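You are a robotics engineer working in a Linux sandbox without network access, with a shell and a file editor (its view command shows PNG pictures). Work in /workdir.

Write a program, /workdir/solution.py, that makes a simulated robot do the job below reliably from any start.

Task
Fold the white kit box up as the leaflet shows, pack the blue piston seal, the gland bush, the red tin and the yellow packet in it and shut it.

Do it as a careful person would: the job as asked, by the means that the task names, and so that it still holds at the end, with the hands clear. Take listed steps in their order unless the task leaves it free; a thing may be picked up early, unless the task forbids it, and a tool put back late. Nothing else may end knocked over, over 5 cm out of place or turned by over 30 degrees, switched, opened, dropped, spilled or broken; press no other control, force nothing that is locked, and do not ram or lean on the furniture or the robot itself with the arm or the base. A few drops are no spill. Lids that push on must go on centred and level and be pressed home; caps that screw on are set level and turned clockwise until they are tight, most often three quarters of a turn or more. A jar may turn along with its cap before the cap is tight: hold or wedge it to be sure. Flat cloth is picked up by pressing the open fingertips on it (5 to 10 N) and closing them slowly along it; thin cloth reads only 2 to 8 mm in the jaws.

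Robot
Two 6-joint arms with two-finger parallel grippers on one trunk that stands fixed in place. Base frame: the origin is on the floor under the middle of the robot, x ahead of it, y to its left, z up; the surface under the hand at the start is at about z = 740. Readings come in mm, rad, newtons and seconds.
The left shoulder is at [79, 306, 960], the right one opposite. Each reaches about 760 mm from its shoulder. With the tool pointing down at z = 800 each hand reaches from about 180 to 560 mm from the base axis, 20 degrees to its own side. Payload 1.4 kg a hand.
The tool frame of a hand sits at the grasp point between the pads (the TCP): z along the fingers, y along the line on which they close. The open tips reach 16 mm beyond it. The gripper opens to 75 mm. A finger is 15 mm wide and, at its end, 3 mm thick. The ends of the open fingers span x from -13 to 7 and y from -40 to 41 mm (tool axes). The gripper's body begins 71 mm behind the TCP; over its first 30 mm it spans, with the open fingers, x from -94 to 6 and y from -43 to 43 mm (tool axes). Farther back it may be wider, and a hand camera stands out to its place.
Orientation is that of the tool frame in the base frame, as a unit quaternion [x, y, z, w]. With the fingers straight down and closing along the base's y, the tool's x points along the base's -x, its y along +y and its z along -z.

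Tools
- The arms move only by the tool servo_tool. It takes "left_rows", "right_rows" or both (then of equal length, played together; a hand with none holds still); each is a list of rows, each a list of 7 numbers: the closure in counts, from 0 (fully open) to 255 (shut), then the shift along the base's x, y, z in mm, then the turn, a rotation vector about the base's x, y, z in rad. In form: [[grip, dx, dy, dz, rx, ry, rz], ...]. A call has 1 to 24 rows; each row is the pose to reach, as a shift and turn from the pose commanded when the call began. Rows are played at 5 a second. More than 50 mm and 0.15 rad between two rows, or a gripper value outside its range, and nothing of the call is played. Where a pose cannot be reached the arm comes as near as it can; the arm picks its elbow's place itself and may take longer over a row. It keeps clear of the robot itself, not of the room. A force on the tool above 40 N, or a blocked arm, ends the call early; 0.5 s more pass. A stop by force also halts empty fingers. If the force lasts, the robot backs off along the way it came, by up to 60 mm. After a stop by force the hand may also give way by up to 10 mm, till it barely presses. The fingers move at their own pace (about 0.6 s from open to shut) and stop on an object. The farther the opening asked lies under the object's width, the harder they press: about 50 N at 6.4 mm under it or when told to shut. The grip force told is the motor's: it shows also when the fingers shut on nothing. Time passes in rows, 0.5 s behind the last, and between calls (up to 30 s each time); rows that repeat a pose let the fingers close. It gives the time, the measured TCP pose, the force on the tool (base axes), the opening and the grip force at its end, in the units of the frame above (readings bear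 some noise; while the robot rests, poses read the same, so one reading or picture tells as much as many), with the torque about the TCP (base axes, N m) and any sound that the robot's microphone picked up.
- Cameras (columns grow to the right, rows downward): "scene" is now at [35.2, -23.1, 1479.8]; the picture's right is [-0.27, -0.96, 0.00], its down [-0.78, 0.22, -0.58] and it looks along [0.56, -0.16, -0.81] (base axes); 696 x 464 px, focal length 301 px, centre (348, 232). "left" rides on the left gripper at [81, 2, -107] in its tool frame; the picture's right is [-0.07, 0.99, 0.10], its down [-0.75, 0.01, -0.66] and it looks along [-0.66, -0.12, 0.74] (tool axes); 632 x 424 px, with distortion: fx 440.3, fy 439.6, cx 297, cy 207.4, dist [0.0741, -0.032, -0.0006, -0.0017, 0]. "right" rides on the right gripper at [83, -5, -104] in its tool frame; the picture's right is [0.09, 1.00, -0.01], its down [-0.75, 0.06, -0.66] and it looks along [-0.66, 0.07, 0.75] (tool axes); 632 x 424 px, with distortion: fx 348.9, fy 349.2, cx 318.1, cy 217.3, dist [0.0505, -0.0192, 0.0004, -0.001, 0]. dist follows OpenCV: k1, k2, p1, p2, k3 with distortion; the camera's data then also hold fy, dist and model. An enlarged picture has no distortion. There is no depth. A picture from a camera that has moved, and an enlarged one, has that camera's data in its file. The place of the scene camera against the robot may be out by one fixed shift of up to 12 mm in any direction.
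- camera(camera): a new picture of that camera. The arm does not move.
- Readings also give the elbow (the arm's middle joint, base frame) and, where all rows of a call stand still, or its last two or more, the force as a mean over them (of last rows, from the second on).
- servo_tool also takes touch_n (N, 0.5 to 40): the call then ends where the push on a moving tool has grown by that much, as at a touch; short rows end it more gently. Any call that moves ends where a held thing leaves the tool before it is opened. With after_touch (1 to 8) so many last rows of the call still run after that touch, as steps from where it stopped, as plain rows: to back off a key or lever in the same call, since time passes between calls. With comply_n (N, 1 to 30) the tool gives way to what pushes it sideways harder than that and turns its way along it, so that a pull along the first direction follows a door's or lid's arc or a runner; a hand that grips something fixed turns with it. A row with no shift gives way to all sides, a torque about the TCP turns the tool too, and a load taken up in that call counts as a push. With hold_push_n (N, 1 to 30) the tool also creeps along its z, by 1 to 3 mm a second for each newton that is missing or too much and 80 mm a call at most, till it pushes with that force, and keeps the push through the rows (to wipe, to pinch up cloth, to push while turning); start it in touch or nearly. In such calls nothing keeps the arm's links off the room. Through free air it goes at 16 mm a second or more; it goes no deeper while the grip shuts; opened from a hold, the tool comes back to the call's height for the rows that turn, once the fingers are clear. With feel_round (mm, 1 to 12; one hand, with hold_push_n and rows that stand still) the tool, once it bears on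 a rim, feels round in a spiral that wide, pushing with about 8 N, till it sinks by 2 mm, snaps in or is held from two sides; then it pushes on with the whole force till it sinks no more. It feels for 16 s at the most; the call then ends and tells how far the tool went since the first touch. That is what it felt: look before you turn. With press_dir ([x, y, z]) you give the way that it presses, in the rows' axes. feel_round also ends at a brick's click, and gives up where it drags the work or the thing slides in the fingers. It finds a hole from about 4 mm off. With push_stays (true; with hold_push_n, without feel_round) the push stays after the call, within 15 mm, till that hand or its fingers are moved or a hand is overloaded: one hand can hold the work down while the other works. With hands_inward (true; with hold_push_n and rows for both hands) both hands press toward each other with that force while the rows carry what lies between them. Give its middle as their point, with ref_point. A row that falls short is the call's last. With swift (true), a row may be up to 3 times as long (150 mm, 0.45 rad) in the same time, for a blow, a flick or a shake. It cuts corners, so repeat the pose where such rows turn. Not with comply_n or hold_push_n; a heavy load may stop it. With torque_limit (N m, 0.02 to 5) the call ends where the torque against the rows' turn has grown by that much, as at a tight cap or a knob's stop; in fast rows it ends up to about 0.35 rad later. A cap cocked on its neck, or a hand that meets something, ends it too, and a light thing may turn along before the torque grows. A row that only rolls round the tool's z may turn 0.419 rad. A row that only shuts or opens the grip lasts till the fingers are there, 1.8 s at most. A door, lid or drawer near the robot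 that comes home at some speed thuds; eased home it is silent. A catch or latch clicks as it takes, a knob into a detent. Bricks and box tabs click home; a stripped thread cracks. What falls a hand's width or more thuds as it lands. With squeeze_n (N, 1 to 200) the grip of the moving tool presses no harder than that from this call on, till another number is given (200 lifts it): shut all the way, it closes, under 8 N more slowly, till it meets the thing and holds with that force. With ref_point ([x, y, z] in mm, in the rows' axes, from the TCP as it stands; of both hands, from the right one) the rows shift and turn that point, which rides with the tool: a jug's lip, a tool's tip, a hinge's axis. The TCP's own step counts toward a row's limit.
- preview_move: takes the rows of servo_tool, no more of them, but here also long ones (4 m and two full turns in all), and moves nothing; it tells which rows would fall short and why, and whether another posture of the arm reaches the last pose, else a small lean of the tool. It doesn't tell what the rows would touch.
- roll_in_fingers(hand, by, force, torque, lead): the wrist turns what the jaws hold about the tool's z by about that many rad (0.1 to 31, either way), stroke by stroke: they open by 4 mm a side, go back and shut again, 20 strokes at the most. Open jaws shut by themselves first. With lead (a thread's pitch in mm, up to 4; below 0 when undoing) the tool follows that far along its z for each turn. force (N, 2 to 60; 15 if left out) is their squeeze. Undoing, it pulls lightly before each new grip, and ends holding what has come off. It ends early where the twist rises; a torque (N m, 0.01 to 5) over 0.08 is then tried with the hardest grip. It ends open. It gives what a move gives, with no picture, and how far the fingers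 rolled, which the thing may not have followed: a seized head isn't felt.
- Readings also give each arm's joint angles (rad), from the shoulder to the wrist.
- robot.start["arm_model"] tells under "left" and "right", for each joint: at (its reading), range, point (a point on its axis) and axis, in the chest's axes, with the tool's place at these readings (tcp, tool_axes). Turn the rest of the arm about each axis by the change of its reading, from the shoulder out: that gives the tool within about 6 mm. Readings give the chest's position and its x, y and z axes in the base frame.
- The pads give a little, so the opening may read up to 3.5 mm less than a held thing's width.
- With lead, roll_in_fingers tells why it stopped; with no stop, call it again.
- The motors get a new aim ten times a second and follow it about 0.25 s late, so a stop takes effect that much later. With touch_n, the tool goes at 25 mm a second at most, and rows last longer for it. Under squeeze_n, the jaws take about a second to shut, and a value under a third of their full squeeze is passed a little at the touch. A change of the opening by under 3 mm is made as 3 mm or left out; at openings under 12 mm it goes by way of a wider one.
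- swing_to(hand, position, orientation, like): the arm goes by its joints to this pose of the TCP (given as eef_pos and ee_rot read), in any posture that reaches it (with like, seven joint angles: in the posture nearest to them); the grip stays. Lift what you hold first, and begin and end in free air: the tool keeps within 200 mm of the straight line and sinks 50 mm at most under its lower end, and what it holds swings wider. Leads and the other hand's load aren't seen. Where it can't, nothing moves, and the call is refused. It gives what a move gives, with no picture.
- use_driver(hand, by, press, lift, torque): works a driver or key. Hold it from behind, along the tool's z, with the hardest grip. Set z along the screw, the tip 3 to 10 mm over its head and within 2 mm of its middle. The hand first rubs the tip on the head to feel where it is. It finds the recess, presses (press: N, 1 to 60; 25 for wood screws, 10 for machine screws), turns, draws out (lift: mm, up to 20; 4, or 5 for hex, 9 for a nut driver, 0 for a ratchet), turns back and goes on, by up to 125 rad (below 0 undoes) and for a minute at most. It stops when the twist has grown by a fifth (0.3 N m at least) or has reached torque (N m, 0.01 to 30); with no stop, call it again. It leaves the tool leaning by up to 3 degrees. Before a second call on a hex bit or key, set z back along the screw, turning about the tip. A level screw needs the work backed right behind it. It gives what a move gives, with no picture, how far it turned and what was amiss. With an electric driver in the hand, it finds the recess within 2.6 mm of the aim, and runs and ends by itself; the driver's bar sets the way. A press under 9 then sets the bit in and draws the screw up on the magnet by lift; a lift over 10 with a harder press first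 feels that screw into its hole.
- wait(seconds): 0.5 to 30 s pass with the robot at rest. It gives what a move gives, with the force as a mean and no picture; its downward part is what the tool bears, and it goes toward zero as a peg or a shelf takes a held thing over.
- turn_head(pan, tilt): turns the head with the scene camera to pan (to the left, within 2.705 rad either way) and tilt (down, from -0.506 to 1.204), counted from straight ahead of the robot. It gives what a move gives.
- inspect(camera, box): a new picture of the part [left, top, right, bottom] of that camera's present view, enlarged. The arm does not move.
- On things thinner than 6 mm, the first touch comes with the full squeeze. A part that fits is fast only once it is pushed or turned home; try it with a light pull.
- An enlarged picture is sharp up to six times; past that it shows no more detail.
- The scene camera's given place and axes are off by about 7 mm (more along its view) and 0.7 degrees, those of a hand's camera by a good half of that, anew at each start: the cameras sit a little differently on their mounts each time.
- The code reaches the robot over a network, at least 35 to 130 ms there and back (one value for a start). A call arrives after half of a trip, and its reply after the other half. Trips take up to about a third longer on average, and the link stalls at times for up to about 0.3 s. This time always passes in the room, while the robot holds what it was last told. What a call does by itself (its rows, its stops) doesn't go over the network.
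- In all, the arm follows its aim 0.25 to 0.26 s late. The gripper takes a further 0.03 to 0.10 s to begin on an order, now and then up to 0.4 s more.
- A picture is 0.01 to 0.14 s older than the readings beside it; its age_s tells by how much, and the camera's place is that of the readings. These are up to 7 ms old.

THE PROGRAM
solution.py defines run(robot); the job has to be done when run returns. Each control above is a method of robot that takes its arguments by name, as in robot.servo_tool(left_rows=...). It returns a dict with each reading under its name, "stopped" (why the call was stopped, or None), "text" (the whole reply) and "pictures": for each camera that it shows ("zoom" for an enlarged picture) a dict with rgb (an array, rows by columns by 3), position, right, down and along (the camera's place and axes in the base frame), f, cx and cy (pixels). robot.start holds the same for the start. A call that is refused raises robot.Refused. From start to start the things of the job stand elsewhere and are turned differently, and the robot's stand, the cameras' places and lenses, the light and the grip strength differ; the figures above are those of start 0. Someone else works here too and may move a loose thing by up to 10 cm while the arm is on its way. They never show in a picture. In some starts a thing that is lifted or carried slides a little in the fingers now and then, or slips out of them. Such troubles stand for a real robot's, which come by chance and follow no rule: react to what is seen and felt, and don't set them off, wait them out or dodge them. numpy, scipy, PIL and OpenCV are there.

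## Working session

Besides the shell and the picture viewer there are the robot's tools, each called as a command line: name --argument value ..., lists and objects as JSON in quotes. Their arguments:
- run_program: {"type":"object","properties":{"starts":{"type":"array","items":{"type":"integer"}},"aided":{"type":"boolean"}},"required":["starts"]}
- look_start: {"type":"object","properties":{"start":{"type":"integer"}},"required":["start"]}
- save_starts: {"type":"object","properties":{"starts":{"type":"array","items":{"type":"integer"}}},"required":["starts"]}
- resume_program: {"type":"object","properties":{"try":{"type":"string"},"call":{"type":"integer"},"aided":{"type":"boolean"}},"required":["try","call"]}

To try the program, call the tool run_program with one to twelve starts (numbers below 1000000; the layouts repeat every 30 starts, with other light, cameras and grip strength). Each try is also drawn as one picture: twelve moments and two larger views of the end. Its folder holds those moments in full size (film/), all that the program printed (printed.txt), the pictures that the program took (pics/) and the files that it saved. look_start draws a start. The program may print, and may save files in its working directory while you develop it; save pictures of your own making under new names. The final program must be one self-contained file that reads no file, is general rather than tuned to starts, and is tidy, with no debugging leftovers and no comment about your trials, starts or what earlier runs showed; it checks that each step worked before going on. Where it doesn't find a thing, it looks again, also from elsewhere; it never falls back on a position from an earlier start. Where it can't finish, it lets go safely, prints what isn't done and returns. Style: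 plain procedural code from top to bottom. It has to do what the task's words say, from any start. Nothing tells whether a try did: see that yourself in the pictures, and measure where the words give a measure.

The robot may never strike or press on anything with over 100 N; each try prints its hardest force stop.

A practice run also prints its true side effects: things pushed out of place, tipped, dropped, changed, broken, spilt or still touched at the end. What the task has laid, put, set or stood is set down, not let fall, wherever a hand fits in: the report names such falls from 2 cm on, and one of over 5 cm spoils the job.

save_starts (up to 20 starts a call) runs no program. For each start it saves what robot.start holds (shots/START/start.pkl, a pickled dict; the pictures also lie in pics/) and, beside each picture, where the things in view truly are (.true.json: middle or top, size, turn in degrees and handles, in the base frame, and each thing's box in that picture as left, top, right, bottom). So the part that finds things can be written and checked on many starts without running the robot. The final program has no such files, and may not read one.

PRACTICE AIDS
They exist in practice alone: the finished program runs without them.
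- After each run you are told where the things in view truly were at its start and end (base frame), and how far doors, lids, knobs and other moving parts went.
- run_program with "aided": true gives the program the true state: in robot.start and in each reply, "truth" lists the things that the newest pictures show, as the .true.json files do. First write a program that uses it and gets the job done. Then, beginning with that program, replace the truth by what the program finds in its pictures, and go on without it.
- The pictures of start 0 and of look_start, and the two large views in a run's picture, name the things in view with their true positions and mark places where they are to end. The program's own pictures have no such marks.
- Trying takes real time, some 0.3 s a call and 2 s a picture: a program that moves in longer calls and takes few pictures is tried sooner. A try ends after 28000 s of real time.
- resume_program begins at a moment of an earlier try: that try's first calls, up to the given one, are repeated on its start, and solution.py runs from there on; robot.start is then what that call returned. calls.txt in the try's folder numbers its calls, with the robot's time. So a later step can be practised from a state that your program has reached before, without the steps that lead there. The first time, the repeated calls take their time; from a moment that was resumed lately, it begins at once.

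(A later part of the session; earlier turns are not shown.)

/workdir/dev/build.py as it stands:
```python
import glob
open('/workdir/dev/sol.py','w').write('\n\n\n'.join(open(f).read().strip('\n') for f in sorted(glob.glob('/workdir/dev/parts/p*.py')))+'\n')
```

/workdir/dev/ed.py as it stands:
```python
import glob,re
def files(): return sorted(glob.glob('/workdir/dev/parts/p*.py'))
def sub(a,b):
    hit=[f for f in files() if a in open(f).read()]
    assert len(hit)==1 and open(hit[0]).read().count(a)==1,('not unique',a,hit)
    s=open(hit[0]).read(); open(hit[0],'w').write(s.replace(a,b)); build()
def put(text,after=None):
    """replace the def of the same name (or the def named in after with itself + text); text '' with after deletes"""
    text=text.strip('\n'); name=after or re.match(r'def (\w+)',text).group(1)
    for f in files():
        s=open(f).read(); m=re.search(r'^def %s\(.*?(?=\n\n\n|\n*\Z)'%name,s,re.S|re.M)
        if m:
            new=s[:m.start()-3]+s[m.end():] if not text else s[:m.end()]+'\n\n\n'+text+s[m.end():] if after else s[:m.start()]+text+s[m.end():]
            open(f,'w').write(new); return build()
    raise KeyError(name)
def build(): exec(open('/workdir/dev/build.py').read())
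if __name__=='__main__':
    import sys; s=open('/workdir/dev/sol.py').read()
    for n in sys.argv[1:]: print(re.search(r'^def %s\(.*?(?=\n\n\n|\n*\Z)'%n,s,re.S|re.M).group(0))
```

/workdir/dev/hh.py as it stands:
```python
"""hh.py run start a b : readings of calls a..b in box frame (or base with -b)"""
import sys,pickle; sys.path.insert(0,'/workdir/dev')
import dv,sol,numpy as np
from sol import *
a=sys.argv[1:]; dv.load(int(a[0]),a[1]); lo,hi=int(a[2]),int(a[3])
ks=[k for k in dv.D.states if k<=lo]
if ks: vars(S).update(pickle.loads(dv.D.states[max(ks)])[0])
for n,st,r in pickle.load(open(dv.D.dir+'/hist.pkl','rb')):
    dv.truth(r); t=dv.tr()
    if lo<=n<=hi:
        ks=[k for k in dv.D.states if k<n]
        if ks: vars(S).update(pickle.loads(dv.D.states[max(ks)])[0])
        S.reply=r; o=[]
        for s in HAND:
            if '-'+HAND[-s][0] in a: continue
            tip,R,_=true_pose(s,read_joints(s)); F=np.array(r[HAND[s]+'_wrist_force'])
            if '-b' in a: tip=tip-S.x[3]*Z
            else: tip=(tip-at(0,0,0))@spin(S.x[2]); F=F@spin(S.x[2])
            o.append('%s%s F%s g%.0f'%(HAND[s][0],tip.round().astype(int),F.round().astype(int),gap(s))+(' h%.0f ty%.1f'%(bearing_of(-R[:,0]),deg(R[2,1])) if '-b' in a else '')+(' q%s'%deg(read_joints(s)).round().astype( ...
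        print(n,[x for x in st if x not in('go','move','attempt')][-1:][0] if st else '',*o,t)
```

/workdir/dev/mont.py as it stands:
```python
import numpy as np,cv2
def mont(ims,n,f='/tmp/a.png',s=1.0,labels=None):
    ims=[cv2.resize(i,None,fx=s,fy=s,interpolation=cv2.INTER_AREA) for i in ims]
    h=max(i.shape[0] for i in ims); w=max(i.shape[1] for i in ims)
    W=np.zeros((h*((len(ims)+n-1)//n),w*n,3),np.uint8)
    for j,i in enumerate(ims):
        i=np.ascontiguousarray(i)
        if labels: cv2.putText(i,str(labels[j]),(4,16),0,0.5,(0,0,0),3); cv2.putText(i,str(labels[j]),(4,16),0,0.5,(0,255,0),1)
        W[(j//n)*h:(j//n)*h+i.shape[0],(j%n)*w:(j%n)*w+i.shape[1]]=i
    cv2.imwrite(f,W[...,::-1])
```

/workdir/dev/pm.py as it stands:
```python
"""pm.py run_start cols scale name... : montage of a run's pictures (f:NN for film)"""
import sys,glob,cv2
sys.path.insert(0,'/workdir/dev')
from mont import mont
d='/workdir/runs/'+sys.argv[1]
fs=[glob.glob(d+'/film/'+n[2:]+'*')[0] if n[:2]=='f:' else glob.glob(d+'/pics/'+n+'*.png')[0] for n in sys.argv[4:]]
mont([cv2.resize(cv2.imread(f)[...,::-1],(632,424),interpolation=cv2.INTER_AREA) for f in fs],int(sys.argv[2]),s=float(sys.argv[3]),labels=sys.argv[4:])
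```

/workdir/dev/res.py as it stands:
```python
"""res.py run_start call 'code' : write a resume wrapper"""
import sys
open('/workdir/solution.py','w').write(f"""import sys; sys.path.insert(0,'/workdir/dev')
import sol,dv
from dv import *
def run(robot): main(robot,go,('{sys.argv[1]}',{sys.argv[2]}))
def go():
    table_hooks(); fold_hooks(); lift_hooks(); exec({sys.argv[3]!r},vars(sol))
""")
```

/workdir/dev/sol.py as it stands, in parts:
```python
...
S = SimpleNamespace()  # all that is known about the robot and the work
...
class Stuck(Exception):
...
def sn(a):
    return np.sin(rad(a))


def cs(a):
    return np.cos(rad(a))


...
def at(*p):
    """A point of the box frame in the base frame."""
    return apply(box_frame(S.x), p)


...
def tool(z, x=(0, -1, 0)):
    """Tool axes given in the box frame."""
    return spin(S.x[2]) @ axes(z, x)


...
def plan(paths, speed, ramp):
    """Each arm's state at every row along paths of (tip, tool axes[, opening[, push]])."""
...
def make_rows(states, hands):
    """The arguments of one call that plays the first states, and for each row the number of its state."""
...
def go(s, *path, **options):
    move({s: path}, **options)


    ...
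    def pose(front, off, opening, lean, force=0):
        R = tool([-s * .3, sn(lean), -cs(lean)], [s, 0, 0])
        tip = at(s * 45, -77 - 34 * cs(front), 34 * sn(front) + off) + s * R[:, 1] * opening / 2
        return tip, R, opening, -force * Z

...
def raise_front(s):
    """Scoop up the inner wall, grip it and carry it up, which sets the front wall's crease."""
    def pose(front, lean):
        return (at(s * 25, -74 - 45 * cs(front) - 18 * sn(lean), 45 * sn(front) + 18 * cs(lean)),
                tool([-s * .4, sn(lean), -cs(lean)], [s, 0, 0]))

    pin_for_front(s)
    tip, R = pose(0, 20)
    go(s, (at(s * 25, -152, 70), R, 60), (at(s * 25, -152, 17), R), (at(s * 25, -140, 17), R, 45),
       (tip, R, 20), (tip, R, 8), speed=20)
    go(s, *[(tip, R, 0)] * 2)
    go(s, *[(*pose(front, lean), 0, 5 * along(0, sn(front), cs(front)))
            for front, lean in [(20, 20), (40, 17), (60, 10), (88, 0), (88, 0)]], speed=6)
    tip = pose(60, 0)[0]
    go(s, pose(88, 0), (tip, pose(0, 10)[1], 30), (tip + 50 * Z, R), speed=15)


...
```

View /tmp/in.png

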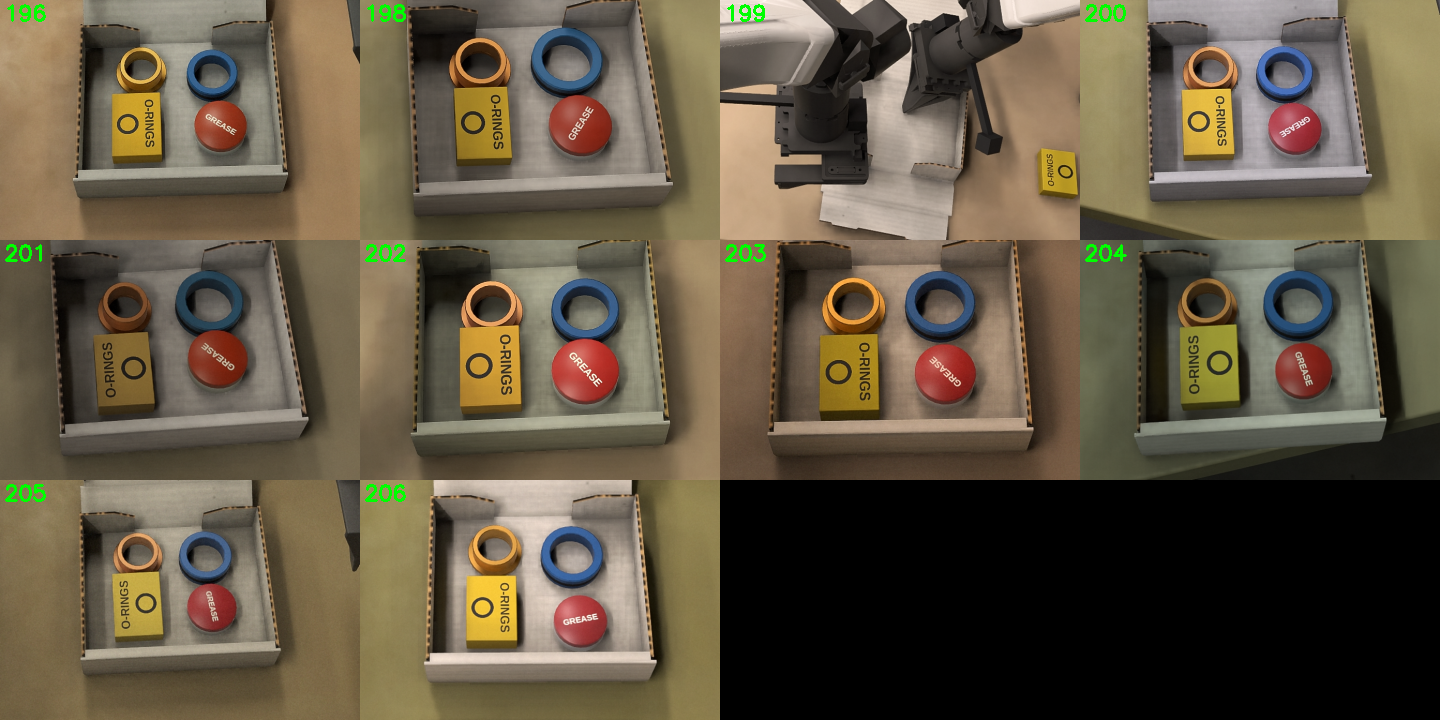

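View /tmp/shut.png

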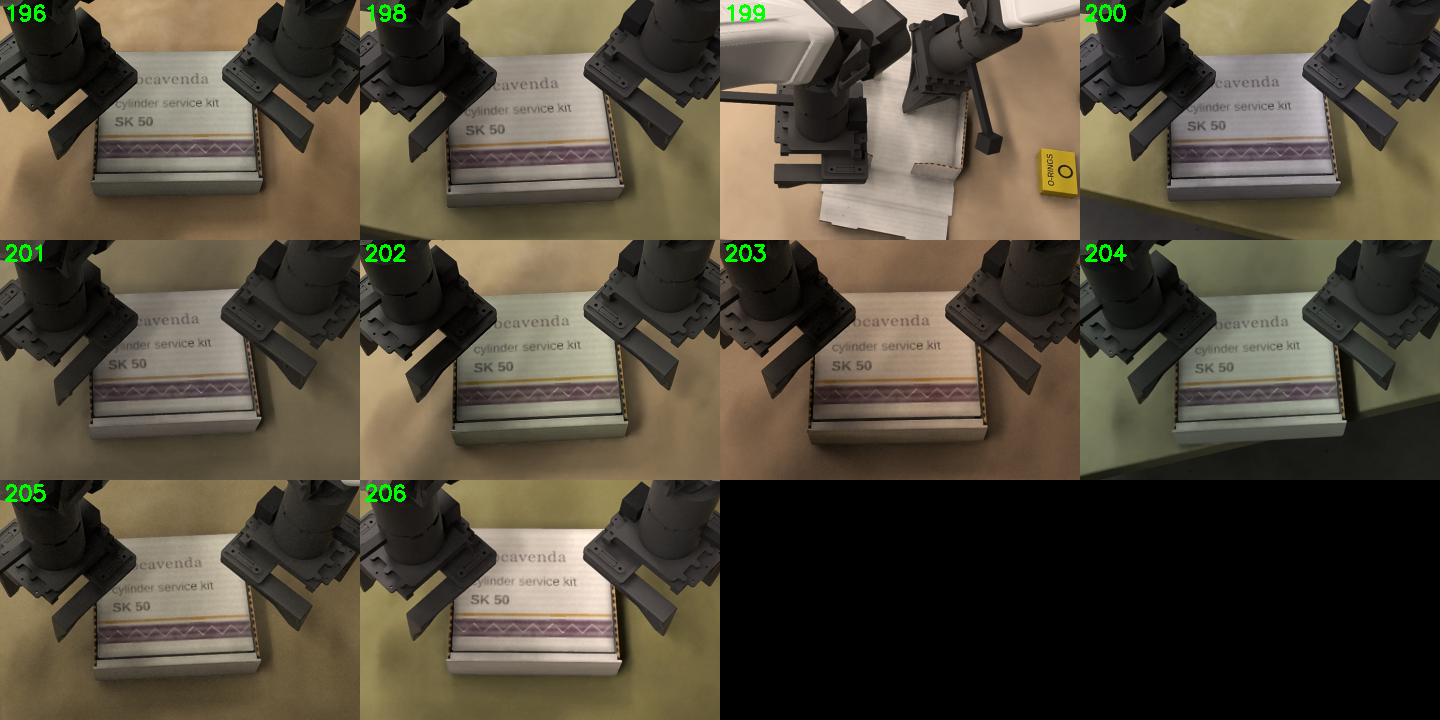

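```bash
cd /workdir && cp dev/cand_128.py dev/good_129.py && python3 dev/pm.py 129_start199 3 1 423_ 459_ 477_ 491_ 506_ 680_ 476_ 490_ 679_ && sed -n 476,506p runs/129_start199/calls.txt | tr '\n' ';'
```

```text
476 435.9 s servo_tool;477 436.0 s preview_move;478 438.1 s servo_tool;479 438.2 s inspect;480 438.3 s camera;481 439.5 s preview_move;482 439.5 s preview_move;483 439.6 s preview_move;484 442.8 s servo_tool;485 442.8 s preview_move;486 443.8 s servo_tool;487 443.9 s preview_move;488 447.5 s servo_tool;489 447.5 s preview_move;490 449.7 s servo_tool;491 449.8 s preview_move;492 452.0 s servo_tool;493 452.0 s inspect;494 452.1 s camera;495 453.3 s preview_move;496 453.4 s preview_move;497 453.4 s preview_move;498 456.4 s servo_tool;499 456.5 s preview_move;500 457.6 s servo_tool;501 457.7 s preview_move;502 461.3 s servo_tool;503 461.4 s preview_move;504 463.6 s servo_tool;505 463.6 s preview_move;506 465.8 s servo_tool;
```

View /tmp/a.png

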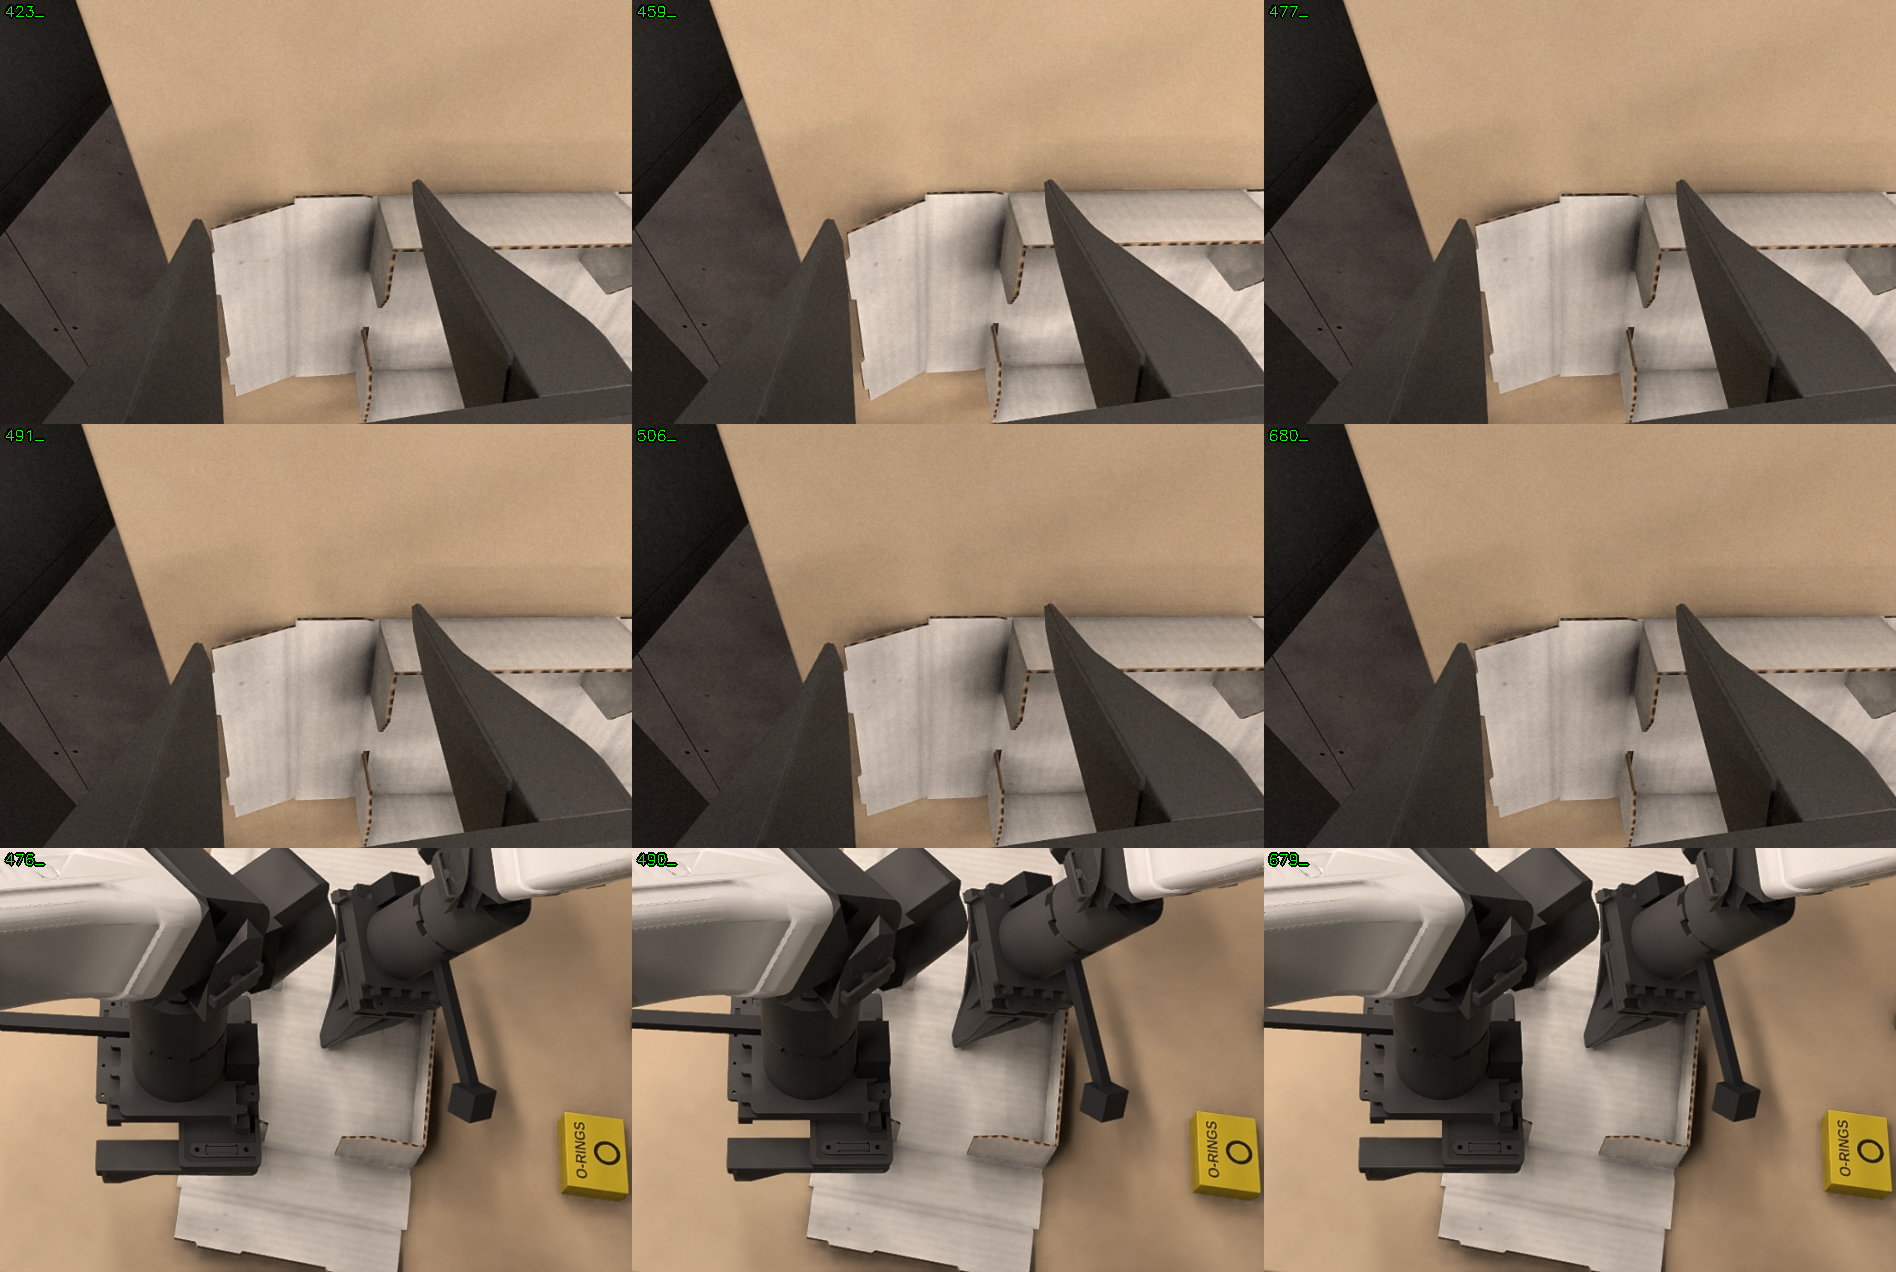

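```bash
cd /workdir && cat dev/full.py && cp dev/full.py solution.py
```

```text
import sys; sys.path.insert(0,'/workdir/dev')
import sol,dv
from dv import *
def run(robot): main(robot,go)
def go():
    table_hooks(); fold_hooks(); lift_hooks(); sol.run(S.robot)
```

run_program --starts '[199]' --aided true

```text
start 199: the program ran to its end; ended at 602 s after 656 calls; force stops 0; side effects: none; picture: runs/130_start199/film.png
truly, at the start (base frame, mm): white kit box middle [507.0, -129.0, 746.0], turned -120.0 degrees; blue piston seal middle [487.0, 108.0, 752.0], turned -118.0 degrees; white kit box inside top [508.0, -130.0, 747.0], turned -120.0 degrees; gland bush middle [387.0, 191.0, 753.0], turned 19.0 degrees; red tin middle [445.0, -426.0, 753.0], turned 14.0 degrees; yellow packet middle [306.0, -287.0, 753.0], turned 54.0 degrees; white kit box inner wall middle [379.0, -54.0, 746.0], turned to 0.0 degrees (shut 90.0, open 0.0); white kit box wall top middle [401.0, -67.0, 746.0], turned to -0.0 degrees (shut 90.0, open 0.0); white kit box right front ear middle [366.0, -173.0, 746.0], turned to -0.0 degrees (shut 90.0, open 0.0); white kit box front wall middle [423.0, -80.0, 746.0], turned to -0.0 degrees (shut 90.0, open 0.0); white kit box left front ear middle [476.0, 15.0, 746.0], turned to -0.0 degrees (shut 90.0, open 0.0); white kit box right side middle [452.0, -223.0, 746.0], turned to 0.0 degrees (shut 90.0, open 0.0); white kit box right back ear middle [535.0, -272.0, 746.0], turned to 0.0 degrees (shut 90.0, open 0.0); white kit box left side middle [562.0, -35.0, 746.0], turned to 0.0 degrees (shut 90.0, open 0.0); white kit box back wall middle [590.0, -178.0, 746.0], turned to -0.0 degrees (shut 90.0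, open 0.0); white kit box right lid wing middle [622.0, -311.0, 746.0], turned to 0.0 degrees (shut 90.0, open 0.0)
truly, at the end (base frame, mm): white kit box middle [408.0, -134.0, 746.0], turned -102.0 degrees; blue piston seal middle [366.0, 289.0, 752.0], turned -96.0 degrees; white kit box inside top [410.0, -134.0, 747.0], turned -102.0 degrees; gland bush middle [387.0, 191.0, 753.0], turned 19.0 degrees; red tin middle [445.0, -426.0, 753.0], turned 14.0 degrees; yellow packet middle [327.0, -342.0, 753.0], turned -9.0 degrees; white kit box right side middle [389.0, -218.0, 768.0], turned to 89.5 degrees (shut 90.0, open 0.0); white kit box right front ear middle [326.0, -175.0, 768.0], turned to 90.0 degrees (shut 90.0, open 0.0)
truly, parts that move: white kit box inner wall turns from 90 (shut) to 0 (open) degrees: 0 at the start, -1.6 to 14.8 on the way, -1.5 at the end; white kit box wall top turns from 90 (shut) to 0 (open) degrees: -0 at the start, -0 to 32.9 on the way, 21.2 at the end; white kit box right front ear turns from 90 (shut) to 0 (open) degrees: -0 at the start, -78.9 to 172 on the way, 90 at the end; white kit box front wall turns from 90 (shut) to 0 (open) degrees: -0 at the start, -0 to 7 on the way, 0 at the end; white kit box left front ear turns from 90 (shut) to 0 (open) degrees: -0 at the start, -78.9 to 172 on the way, 90.2 at the end; white kit box right side turns from 90 (shut) to 0 (open) degrees: 0 at the start, 0 to 161.3 on the way, 89.5 at the end; white kit box right back ear turns from 90 (shut) to 0 (open) degrees: 0 at the start, -78.9 to 172 on the way, 89.4 at the end; white kit box left side turns from 90 (shut) to 0 (open) degrees: 0 at the start, 0 to 161.4 on the way, 91.4 at the end
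```

```bash
cd /workdir && cp dev/sol.py solution.py; cut -c1-160 runs/130_start199/log.txt | sed -n '14,60p'; timeout 100 python3 dev/hh.py 130 199 405 500 -l
```

```text
162 calibrate t142 [ 5.   1.1 -0.7 -1.7]
165 look t147 0.95 [ 4.3  1.7 -0.6]
LIFT 10 6 8 14 21 24 33 11
187 look t160 0.95 [ 4.3  1.7 -0.6] L10/11
LIFT 12 23 32 32 34
203 look t170 0.96 [4.3 1.7 0.4] L14/14
239 look t192 0.93 [ 4.4  1.6 -0.7] L91/91 LF-40/-40 LB-39/-40
244 look t202 0.95 [4.3 2.1 0.3]
LIFT 10 3 7 13 19 23 27 30 9
268 look t216 0.96 [4.4 2.  0.4] R9/9
LIFT 12 15 21 27 30 35 40
288 look t227 0.96 [ 4.4  2.1 -0.6] R17/17
320 look t248 0.89 [ 4.5  2.  -0.6] R91/90 RF-40/-40 RB-39/-40
323 look t254 0.94 [ 4.5  1.8 -0.6]
343 look t281 0.79 [ 4.6  2.3 -0.6] R92/91 RF91/90 RB89/90
348 look t290 0.77 [ 4.8  1.7 -0.6]
368 look t317 0.80 [ 3.9  1.9 -0.6] L92/92 LF93/90 LB89/89
371 look t324 0.75 [ 3.7  2.3 -0.7]
LIFT 11 2/1/0 3/2/1 4/5/4 5/7/7 5/10/10 7/14/13 7/27/15 -0/29/-1
399 look t342 0.79 [4.7 2.2 0.4] F-1/0 T27/29
402 look t348 0.80 [4.8 1.6 0.4]
SHORT 403 ['raise_front'] l row 8: the arm would meet the robot's body; short by 6.0 mm and 0.0 rad; another posture o
SHORT 404 ['raise_front'] l row 8: the arm would meet the robot's body; short by 22.0 mm and 0.0 rad; another posture 
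416 look t361 0.79 [5.9 1.4 0.3] F-1/0 T19/21
SHORT 417 ['raise_front'] l row 8: the arm would meet the robot's body; short by 5.0 mm and 0.0 rad; another posture o
SHORT 418 ['raise_front'] l row 8: the arm would meet the robot's body; short by 22.0 mm and 0.0 rad; another posture 
430 look t374 0.80 [5.8 1.4 0.3] F-1/0 T19/21
SHORT 431 ['raise_front'] l row 8: the arm would meet the robot's body; short by 5.0 mm and 0.0 rad; another posture o
SHORT 432 ['raise_front'] l row 8: the arm would meet the robot's body; short by 22.0 mm and 0.0 rad; another posture 
444 look t388 0.79 [5.7 1.5 0.3] F-1/0 T18/21
SHORT 445 ['raise_front'] l row 8: the arm would meet the robot's body; short by 5.0 mm and 0.0 rad; another posture o
SHORT 446 ['raise_front'] l row 8: the arm would meet the robot's body; short by 22.0 mm and 0.0 rad; another posture 
458 look t402 0.75 [5.8 1.5 0.3] F0/0 T17/21
SHORT 459 ['raise_front'] l row 8: the arm would meet the robot's body; short by 5.0 mm and 0.0 rad; another posture o
SHORT 460 ['raise_front'] l row 8: the arm would meet the robot's body; short by 21.0 mm and 0.0 rad; another posture 
472 look t416 0.80 [5.6 1.6 0.3] F-1/0 T18/21
SHORT 473 ['raise_front'] l row 8: the arm would meet the robot's body; short by 5.0 mm and 0.0 rad; another posture o
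SHORT 474 ['raise_front'] l row 8: the arm would meet the robot's body; short by 22.0 mm and 0.0 rad; another posture 
486 look t430 0.77 [5.7 1.5 0.3] F0/0 T17/21
SHORT 487 ['raise_front'] l row 8: the arm would meet the robot's body; short by 5.0 mm and 0.0 rad; another posture o
SHORT 488 ['raise_front'] l row 8: the arm would meet the robot's body; short by 19.0 mm and 0.0 rad; another posture 
500 look t444 0.79 [5.6 1.5 0.3] F-1/0 T18/21
SHORT 501 ['raise_front'] l row 8: the arm would meet the robot's body; short by 3.0 mm and 0.0 rad; another posture o
SHORT 502 ['raise_front'] l row 8: the arm would meet the robot's body; short by 19.0 mm and 0.0 rad; another posture 
514 look t458 0.80 [5.4 1.6 0.3] F-1/0 T18/21
SHORT 515 ['raise_front'] l row 8: the arm would meet the robot's body; short by 5.0 mm and 0.0 rad; another posture o
SHORT 516 ['raise_front'] l row 8: the arm would meet the robot's body; short by 21.0 mm and 0.0 rad; another posture 
406 raise_front l[ -25 -127   17] F[-2 -2  1] g8 [410, -132, -103, 0] T21
408 raise_front l[ -25 -127   18] F[0 0 0] g0 [410, -132, -103, 0] 
410 raise_front l[-19 -35  77] F[-3 -4  0] g0 [410, -132, -103, 0] 
412 raise_front l[-26 -97 106] F[1 2 0] g30 [410, -132, -103, 0] 
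414 leave_front l[-135 -115   80] F[-1 -3  0] g75 [409, -132, -103, 0] 
420 raise_front l[ -25 -126   18] F[-1 -1  2] g8 [409, -132, -103, 0] 
422 raise_front l[ -25 -126   18] F[-1 -1  1] g0 [409, -132, -103, 0] 
424 raise_front l[-22 -36  77] F[-1 -4  0] g0 [409, -132, -103, 0] 
426 raise_front l[-27 -97 106] F[1 2 0] g30 [409, -132, -103, 0] 
428 leave_front l[-135 -116   82] F[-1 -2  0] g75 [409, -132, -103, 0] 
434 raise_front l[ -27 -125   18] F[ 0 -2  1] g8 [409, -132, -103, 0] 
436 raise_front l[ -28 -126   15] F[ 0 -1  0] g0 [409, -132, -103, 0] 
438 raise_front l[-21 -36  77] F[-2 -3  0] g0 [409, -132, -103, 0] 
440 raise_front l[-26 -96 106] F[ 1  1 -1] g30 [409, -132, -103, 0] 
442 leave_front l[-134 -114   80] F[-2 -1  0] g75 [409, -132, -103, 0] 
448 raise_front l[ -23 -126   18] F[-1 -2  1] g8 [409, -132, -103, 0] 
450 raise_front l[ -23 -126   18] F[-1 -1  0] g0 [409, -132, -103, 0] 
452 raise_front l[-21 -35  78] F[-1 -1  0] g0 [409, -132, -103, 0] 
454 raise_front l[-25 -97 106] F[1 3 0] g30 [409, -132, -103, 0] 
456 leave_front l[-134 -115   80] F[-2 -2  0] g75 [409, -132, -103, 0] 
462 raise_front l[ -26 -125   17] F[-1 -1  1] g8 [409, -132, -103, 0] 
464 raise_front l[ -26 -125   17] F[-1  0  1] g0 [409, -132, -103, 0] 
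466 raise_front l[-21 -35  76] F[-1 -4  0] g0 [409, -132, -103, 0] 
468 raise_front l[-25 -96 107] F[2 3 0] g30 [409, -132, -103, 0] 
470 leave_front l[-135 -114   81] F[-3 -3  0] g75 [409, -132, -103, 0] 
476 raise_front l[ -23 -126   17] F[-1 -2  0] g7 [409, -132, -103, 0] 
478 raise_front l[ -23 -126   17] F[-1 -2  0] g0 [409, -132, -103, 0] 
480 raise_front l[-21 -36  77] F[-1 -2  0] g0 [409, -132, -103, 0] 
482 raise_front l[-27 -96 106] F[1 2 0] g30 [409, -132, -103, 0] 
484 leave_front l[-135 -114   80] F[-3 -2  1] g75 [409, -132, -103, 0] 
490 raise_front l[ -25 -126   18] F[-1 -1  1] g8 [409, -132, -103, 0] 
492 raise_front l[ -25 -125   18] F[ 0 -1  2] g0 [409, -132, -103, 0] 
494 raise_front l[-21 -35  77] F[-1 -3  0] g0 [409, -132, -103, 0] 
496 raise_front l[-27 -96 106] F[1 2 0] g30 [409, -132, -103, 0] 
498 leave_front l[-134 -114   80] F[-2 -4  0] g75 [409, -132, -103, 0] 
```

```bash
cd /workdir && cmp solution.py dev/good_129.py && echo same; python3 dev/ed.py fold_box make_room let_go attempt at_front roll_front latch_front leave_front; grep -h "SHORT" runs/12[1578]_start*/log.txt | sed -E 's/SHORT [0-9]+ //; s/row [0-9]+: //; s/; short by.*//' | sort | uniq -c | sort -rn | head -20; grep -l "SHORT.*raise_front" runs/1[12]*_start*/log.txt
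```

```text
same
def fold_box():
    for s in (-1, 1):
        put_side_up(s)
    for s in (1, -1):
        turn_ears_in(s)
    put_front_up(-1)
    lock_front(-1)
    put_lid_up(1)
    bend_flap(1)
    for s in (-1, 1):
        stand_wing_up(s)
    insist(set_tray_down, 1)
    look(("back", 10, 60), hands=HAND)
def make_room():
    """Set aside what is in the way and slide the blank to where both hands can work on it."""
    for tries in range(24):
        strokes = route(S.place, np.clip(tries / 8, 1, 2))
        if not attempt(advance_blank, strokes):
            clear_view(-1, 1)
            see_blank()
            find_parts(PARTS)
        elif not strokes:
            return
    raise Stuck("the blank does not slide to its place")
def let_go():
    """Stop pushing with both hands at once, set down what is held, open the jaws, draw them back and lift them."""
    for s in HAND:
        try:
            pushing = {k: [aim(k)] for k in HAND if S.arm[k]["push"].any()}
            if pushing:
                move(pushing, ramp=6)
            (tip, R), name = aim(s), S.held.pop(s, None)
            if name and gap(s) > 20:
                if from_box()[cells(tip)] > 0 or tip[2] > S.x[TABLE] + 56:
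                    tip = np.r_[bare_spot(name, tip[:2]), max(tip[2], S.x[TABLE] + 42)]
                    go(s, *rise(s, 42), (tip, R), speed=15)
                tip = above(*tip[:2], 8)
                go(s, (tip, R), speed=12)
            go(s, *[(tip, R, min(75, gap(s) + 14))] * 3, (tip - 40 * R[:, 2], R), speed=15, ramp=6, squeeze_n=200)
            go(s, *rise(s, 90), speed=15)
            command_afresh(s)
        except (Stuck, S.robot.Refused) as trouble:
            print("while letting go:", trouble)
def attempt(action, *arguments):
    """Do an action and tell whether it ran to its end; if not, let go, so that it can be tried again."""
    try:
        action(*arguments)
        return True
    except (Stuck, S.robot.Refused) as trouble:
        print(f"{action.__name__}: {trouble}")
        let_go()
        return False
def at_front(s, yz, opening, lean):
    """A waypoint with the jaws across the front wall and the inner fingertip at yz."""
    R = tool([-s * .35, sn(lean), -cs(lean)], [s, 0, 0])
    return at(s * 45, *yz) + s * R[:, 1] * opening / 2, R, opening
def roll_front(s, tries):
    """Roll the inner wall over the ears with one finger, till the double wall stands between the jaws."""
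    def on_inner(off, *folds):
        a, lengths = np.cumsum(folds), [45, 6.9, 33 if limp else 33 - 3 * tries]
        return -74 - cs(a) @ lengths - off * sn(a[2]), sn(a) @ lengths - off * cs(a[2])

    pin_for_front(s)
    start = _, top, inner = [angle(name) for name in FRONT]
    limp = tries > 1 or tries > 0 and top + inner > 42
    if sum(start) > 225:
        go(s, *rise(s, 90), *[at_front(s, (-50, z), 45, 4) for z in (90, 50, 11)], speed=15)
        return
    go(s, *rise(s, 110), at_front(s, (on_inner(22, *start)[0], 110), 0, 20),
       *[at_front(s, on_inner(off, *start), 0, 20) for off in (22, 15, 8)], speed=20)
    if not limp:
        stages = [(on_inner(6, 62, top + 3, inner), 0, 20, (.7, 0)), (on_inner(6, 76, top + 5, inner), 0, 20, (.7, 0)),
                  (on_inner(5, 84, top + 10, inner + 3), 0, 20, (1, -1)),
                  (on_inner(4, 90, top + 20, inner + 5), 15, 18, (1, -2)),
                  (on_inner(3, 90, 70, 7), 50, 14, (0, -3.5)), (on_inner(2, 90, 88, 10), 55, 10, (0, -5)),
                  (on_inner(2, 90, 100, 15), 55, 8, (-1, -6)), (on_inner(1, 90, 103, 28), 45, 6, (-2, -7))]
    else:
        # Once rolled, the creases are too limp to keep the outer wall up, so the other finger does that.
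        stages = [((-73, 62), 0, 8, (0, 0)), ((-73, 61), 50, 8, (0, 0)), ((-73, 59), 50, 32, (0, 0)),
                  ((-66, 61), 44, 36, (.7, 0)), ((-55, 61), 42, 35, (1, 0)), ((-44, 57), 39, 32, (1, -1)),
                  ((-44, 46), 35, 18, (1, -4)), ((-43, 38), 35, 10, (1, -9)), ((-44, 30), 34, 8, (0, -8))]
    extra = 0 * Z
    for yz, opening, lean, push in stages + [(on_inner(0, 90, 100, 43), 30, 4, (0, -7))]:
        tip, R, _ = at_front(s, yz, opening, lean)
        push = along(0, *push) + extra
        go(s, (tip + .4 * push, R, opening, push), speed=8)
        extra = extra + .5 * stiffness(s) @ along(*(aim(s)[0] - tip_now(s)) @ spin(S.x[2]) * [0, 1, 1])
        extra *= 3 / max(3, norm(extra))
def latch_front(s):
    """Take the double wall loosely, press on its top with the other hand and pinch its foot till the tabs click."""
    before = S.clicks
    for opening in (22, 16, 11, 6):
        width = max(opening, 9.7)
        go(s, *[(*at_front(s, (width - 75.4, 11), width, 2)[:2], opening, -4 * Z)] * 2)
    R, (tip, Q) = tool([s * sn(26), sn(4), -cs(26)], [-s * sn(8), -cs(8), 0]), aim(s)
    go(-s, *rise(-s), (at(-s * 60, -69, 70), R), (at(-s * 60, -69, 52), R), (at(-s * 60, -69, 47), R, 0, -24 * Z),
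       speed=20, ramp=6)
    for squeeze, down in [(9, 10), (13, 14), (18, 20)]:
        if S.clicks < before + 2:
            go(s, *[(tip, Q, 0, -down * Z)] * 6, squeeze_n=squeeze)
    go(s, *[(tip, Q, 0, -6 * Z)] * 4, squeeze_n=5)
    go(s, *[(tip, Q, 40)] * 2, squeeze_n=200)
    park(-s)
def leave_front(s, place, R, opening, speed):
    go(s, *rise(s, 80), (at(*place, 80), R, opening), speed=speed)
      2 ['shut_lid'] l the arm would meet the other arm
      2 ['pick'] l the arm would meet the robot's body
```

```bash
cd /workdir && cat > /tmp/c.py <<'E'
import dv
x0=S.x.copy(); s=-1
for dx,dy,da in [(0,0,0),(-10,0,0),(-20,0,0),(-10,-15,-3),(-10,60,4),(-10,130,8)]:
    o=[]
    for lean,side in [(20,.4),(15,.4),(10,.4),(5,.4),(0,.4),(10,.2),(20,.2)]:
        S.x[:3]=x0[:3]+[dx,dy,da]
        R=tool([-s*side,sn(lean),-cs(lean)],[s,0,0]); h=7+30*sn(lean)
        R2=tool([-s*.4,sn(20),-cs(20)],[s,0,0])
        t=''
        for path in [[(at(s*25,-152,70),R,60)],[(at(s*25,-125,70),R,60),(at(s*25,-152,h),R,60)],[(at(s*25,-125,17),R,60)]]:
            rows,_=make_rows(plan({s:path},40,3),[s])
            m=re.findall(r"short by ([\d.]+)",S.robot.preview_move(**rows)["text"])
            t+='%d,'%max([0]+[float(k) for k in m])
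        o.append(f'{lean}/{side}:{t}')
    print(S.x[:3].round(),*o)
S.x[:]=x0
E
python3 dev/res.py 130_start199 402 "$(cat /tmp/c.py)"
```

```text
(no output)
```

resume_program --try "130_start199" --call 402 --aided true

```text
start 199: the program ran to its end; ended at 357 s after 126 calls; force stops 0; side effects: sk box is still touched; picture: runs/131_start199/film.png
truly, at the start (base frame, mm): white kit box middle [507.0, -129.0, 746.0], turned -120.0 degrees; blue piston seal middle [487.0, 108.0, 752.0], turned -118.0 degrees; white kit box inside top [508.0, -130.0, 747.0], turned -120.0 degrees; gland bush middle [387.0, 191.0, 753.0], turned 19.0 degrees; red tin middle [445.0, -426.0, 753.0], turned 14.0 degrees; yellow packet middle [306.0, -287.0, 753.0], turned 54.0 degrees; white kit box inner wall middle [379.0, -54.0, 746.0], turned to 0.0 degrees (shut 90.0, open 0.0); white kit box wall top middle [401.0, -67.0, 746.0], turned to -0.0 degrees (shut 90.0, open 0.0); white kit box right front ear middle [366.0, -173.0, 746.0], turned to -0.0 degrees (shut 90.0, open 0.0); white kit box front wall middle [423.0, -80.0, 746.0], turned to -0.0 degrees (shut 90.0, open 0.0); white kit box left front ear middle [476.0, 15.0, 746.0], turned to -0.0 degrees (shut 90.0, open 0.0); white kit box right side middle [452.0, -223.0, 746.0], turned to 0.0 degrees (shut 90.0, open 0.0); white kit box right back ear middle [535.0, -272.0, 746.0], turned to 0.0 degrees (shut 90.0, open 0.0); white kit box left side middle [562.0, -35.0, 746.0], turned to 0.0 degrees (shut 90.0, open 0.0); white kit box back wall middle [590.0, -178.0, 746.0], turned to -0.0 degrees (shut 90.0, open 0.0); white kit box right lid wing middle [622.0, -311.0,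 746.0], turned to 0.0 degrees (shut 90.0, open 0.0)
truly, at the end (base frame, mm): white kit box middle [410.0, -132.0, 746.0], turned -103.0 degrees; blue piston seal middle [366.0, 289.0, 752.0], turned -96.0 degrees; white kit box inside top [411.0, -133.0, 747.0], turned -103.0 degrees; gland bush middle [387.0, 191.0, 753.0], turned 19.0 degrees; red tin middle [445.0, -426.0, 753.0], turned 14.0 degrees; yellow packet middle [327.0, -342.0, 753.0], turned -9.0 degrees; white kit box right back ear middle [465.0, -207.0, 768.0], turned to 89.5 degrees (shut 90.0, open 0.0); white kit box back wall middle [504.0, -153.0, 746.0], turned to 0.0 degrees (shut 90.0, open 0.0); white kit box right side middle [391.0, -217.0, 768.0], turned to 89.6 degrees (shut 90.0, open 0.0); white kit box left back ear middle [492.0, -89.0, 767.0], turned to 89.4 degrees (shut 90.0, open 0.0); white kit box left side middle [428.0, -48.0, 768.0], turned to 91.5 degrees (shut 90.0, open 0.0); white kit box right front ear middle [328.0, -174.0, 768.0], turned to 90.0 degrees (shut 90.0, open 0.0); white kit box left front ear middle [353.0, -61.0, 767.0], turned to 90.3 degrees (shut 90.0, open 0.0); white kit box front wall middle [315.0, -111.0, 746.0], turned to 0.0 degrees (shut 90.0, open 0.0); white kit box wall top middle [290.0, -106.0, 747.0], turned to 28.8 degrees (shut 90.0, open 0.0); white kit box inner wall middle [268.0, -101.0, 759.0], turned to -1.3 degrees (shut 90.0, open 0.0)
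truly, parts that move: white kit box inner wall turns from 90 (shut) to 0 (open) degrees: 0 at the start, -1.3 to 14.8 on the way, -1.3 at the end; white kit box wall top turns from 90 (shut) to 0 (open) degrees: -0 at the start, -0 to 32.9 on the way, 28.8 at the end; white kit box right front ear turns from 90 (shut) to 0 (open) degrees: -0 at the start, -78.9 to 172 on the way, 90 at the end; white kit box front wall turns from 90 (shut) to 0 (open) degrees: -0 at the start, -0 to 7 on the way, 0 at the end; white kit box left front ear turns from 90 (shut) to 0 (open) degrees: -0 at the start, -78.9 to 172 on the way, 90.3 at the end; white kit box right side turns from 90 (shut) to 0 (open) degrees: 0 at the start, 0 to 161.3 on the way, 89.6 at the end; white kit box right back ear turns from 90 (shut) to 0 (open) degrees: 0 at the start, -78.9 to 172 on the way, 89.5 at the end; white kit box left side turns from 90 (shut) to 0 (open) degrees: 0 at the start, 0 to 161.4 on the way, 91.5 at the end
```

```bash
cd /workdir && cp dev/sol.py solution.py; cut -c1-220 runs/131_start199/log.txt | grep -v SHORT
```

```text
PRINT [ 415. -130. -103.] 20/0.4:0,0,0, 15/0.4:0,0,0, 10/0.4:0,0,0, 5/0.4:0,0,0, 0/0.4:0,0,0, 10/0.2:0,0,0, 20/0.2:0,0,0,
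PRINT [ 405. -130. -103.] 20/0.4:0,23,0, 15/0.4:0,8,0, 10/0.4:0,0,0, 5/0.4:0,0,0, 0/0.4:0,0,0, 10/0.2:0,0,0, 20/0.2:0,24,0,
PRINT [ 395. -130. -103.] 20/0.4:0,9,0, 15/0.4:0,26,0, 10/0.4:0,11,0, 5/0.4:0,0,0, 0/0.4:0,0,0, 10/0.2:0,16,0, 20/0.2:0,12,0,
PRINT [ 405. -145. -106.] 20/0.4:0,19,0, 15/0.4:0,4,0, 10/0.4:0,0,0, 5/0.4:0,0,0, 0/0.4:0,0,0, 10/0.2:0,0,0, 20/0.2:0,23,0,
PRINT [405. -70. -99.] 20/0.4:0,27,0, 15/0.4:0,12,0, 10/0.4:0,0,0, 5/0.4:0,0,0, 0/0.4:0,0,0, 10/0.2:0,0,0, 20/0.2:0,25,0,
PRINT [405.  -0. -95.] 20/0.4:0,28,0, 15/0.4:0,14,0, 10/0.4:0,0,0, 5/0.4:0,0,0, 0/0.4:0,0,0, 10/0.2:0,0,0, 20/0.2:0,24,0,
528 end real17 t348 [410, -132, -103, 0] L92 R90 LF90 RF90 LB89 RB90 T29
```

```bash
cd /workdir/dev && cat > /tmp/e.py <<'E'
from ed import *
sub("""    tip, R = pose(0, 20)
    go(s, (at(s * 25, -152, 70), R, 60), (at(s * 25, -152, 17), R), (at(s * 25, -140, 17), R, 45),
""","""    (tip, R), steep = pose(0, 20), pose(0, 10)[1]
    go(s, (at(s * 25, -145, 70), steep, 72), (at(s * 25, -145, 13), steep), (at(s * 25, -133, 19), R, 60),
""")
sub("(tip, pose(0, 10)[1], 30)","(tip, steep, 30)")
E
PYTHONPATH=. python3 /tmp/e.py && cd .. && diff dev/sol.py dev/good_129.py; python3 dev/res.py 130_start199 402 'put_front_up(-1); lock_front(-1)'
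```

```text
1525,1526c1525,1526
<     (tip, R), steep = pose(0, 20), pose(0, 10)[1]
<     go(s, (at(s * 25, -145, 70), steep, 72), (at(s * 25, -145, 13), steep), (at(s * 25, -133, 19), R, 60),
---
>     tip, R = pose(0, 20)
>     go(s, (at(s * 25, -152, 70), R, 60), (at(s * 25, -152, 17), R), (at(s * 25, -140, 17), R, 45),
1532c1532
<     go(s, pose(88, 0), (tip, steep, 30), (tip + 50 * Z, R), speed=15)
---
>     go(s, pose(88, 0), (tip, pose(0, 10)[1], 30), (tip + 50 * Z, R), speed=15)
```

resume_program --try "130_start199" --call 402 --aided true

```text
start 199: the program ran to its end; ended at 402 s after 61 calls; force stops 0; side effects: none; picture: runs/132_start199/film.png
truly, at the start (base frame, mm): white kit box middle [507.0, -129.0, 746.0], turned -120.0 degrees; blue piston seal middle [487.0, 108.0, 752.0], turned -118.0 degrees; white kit box inside top [508.0, -130.0, 747.0], turned -120.0 degrees; gland bush middle [387.0, 191.0, 753.0], turned 19.0 degrees; red tin middle [445.0, -426.0, 753.0], turned 14.0 degrees; yellow packet middle [306.0, -287.0, 753.0], turned 54.0 degrees; white kit box inner wall middle [379.0, -54.0, 746.0], turned to 0.0 degrees (shut 90.0, open 0.0); white kit box wall top middle [401.0, -67.0, 746.0], turned to -0.0 degrees (shut 90.0, open 0.0); white kit box right front ear middle [366.0, -173.0, 746.0], turned to -0.0 degrees (shut 90.0, open 0.0); white kit box front wall middle [423.0, -80.0, 746.0], turned to -0.0 degrees (shut 90.0, open 0.0); white kit box left front ear middle [476.0, 15.0, 746.0], turned to -0.0 degrees (shut 90.0, open 0.0); white kit box right side middle [452.0, -223.0, 746.0], turned to 0.0 degrees (shut 90.0, open 0.0); white kit box right back ear middle [535.0, -272.0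, 746.0], turned to 0.0 degrees (shut 90.0, open 0.0); white kit box left side middle [562.0, -35.0, 746.0], turned to 0.0 degrees (shut 90.0, open 0.0); white kit box back wall middle [590.0, -178.0, 746.0], turned to -0.0 degrees (shut 90.0, open 0.0); white kit box right lid wing middle [622.0, -311.0, 746.0], turned to 0.0 degrees (shut 90.0, open 0.0)
truly, at the end (base frame, mm): white kit box middle [408.0, -131.0, 746.0], turned -102.0 degrees; blue piston seal middle [366.0, 289.0, 752.0], turned -96.0 degrees; white kit box inside top [410.0, -131.0, 747.0], turned -102.0 degrees; gland bush middle [387.0, 191.0, 753.0], turned 19.0 degrees; red tin middle [445.0, -426.0, 753.0], turned 14.0 degrees; yellow packet middle [327.0, -342.0, 753.0], turned -9.0 degrees; white kit box left side middle [426.0, -47.0, 768.0], turned to 91.4 degrees (shut 90.0, open 0.0); white kit box wall top middle [339.0, -116.0, 791.0], turned to 85.2 degrees (shut 90.0, open 0.0); white kit box inner wall middle [343.0, -117.0, 769.0], turned to 93.8 degrees (shut 90.0, open 0.0); white kit box front wall middle [336.0, -115.0, 768.0], turned to 89.4 degrees (shut 90.0, open 0.0); white kit box right side middle [390.0, -215.0, 768.0], turned to 90.0 degrees (shut 90.0, open 0.0); white kit box left back ear middle [490.0, -87.0, 768.0], turned to 89.3 degrees (shut 90.0, open 0.0); white kit box right front ear middle [327.0, -173.0, 768.0], turned to 89.6 degrees (shut 90.0, open 0.0); white kit box right back ear middle [465.0, -206.0, 768.0], turned to 89.5 degrees (shut 90.0, open 0.0); white kit box back wall middle [503.0, -151.0, 746.0], turned to -0.3 degrees (shut 90.0, open 0.0); white kit box right lid wing middle [574.0, -268.0, 746.0], turned to 0.0 degrees (shut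 90.0, open 0.0)
truly, parts that move: white kit box inner wall turns from 90 (shut) to 0 (open) degrees: 0 at the start, -7.2 to 108.6 on the way, 93.8 at the end; white kit box wall top turns from 90 (shut) to 0 (open) degrees: -0 at the start, -0 to 98 on the way, 85.2 at the end; white kit box right front ear turns from 90 (shut) to 0 (open) degrees: -0 at the start, -0 to 90.1 on the way, 89.6 at the end; white kit box front wall turns from 90 (shut) to 0 (open) degrees: -0 at the start, -0 to 90.6 on the way, 89.4 at the end; white kit box left front ear turns from 90 (shut) to 0 (open) degrees: -0 at the start, -0 to 90.3 on the way, 89.6 at the end; white kit box right side turns from 90 (shut) to 0 (open) degrees: 0 at the start, 0 to 90 on the way, 90 at the end; white kit box right back ear turns from 90 (shut) to 0 (open) degrees: 0 at the start, 0 to 89.5 on the way, 89.5 at the end; white kit box left side turns from 90 (shut) to 0 (open) degrees: 0 at the start, 0 to 91.5 on the way, 91.4 at the end
```

```bash
cd /workdir && cut -c1-150 runs/132_start199/log.txt | head -12; cp dev/sol.py dev/cand_133.py; cp dev/full.py solution.py
```

```text
STOP 404 stopped in row 13 (left hand): the held thing left the tool; the commanded pose is now the measured one
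417 look t363 0.74 [5.4 1.5 0.3] F41/42 T30/29
437 roll_front t379 [410, -132, -103, 0] L91 R90 LF90 RF90 LB89 RB90 F88 T97 I55 | l e[-4  2 -6] F[-1 -2 -2] g30
STOP 443 stopped in row 2 (left hand): the held thing left the tool; the commanded pose is now the measured one
NOTE 451 heard: click, click
463 look t402 0.79 [ 5.4  1.8 -0.4] F88/89
463 end real77 t402 [408, -131, -102, 0] T85 I94
```

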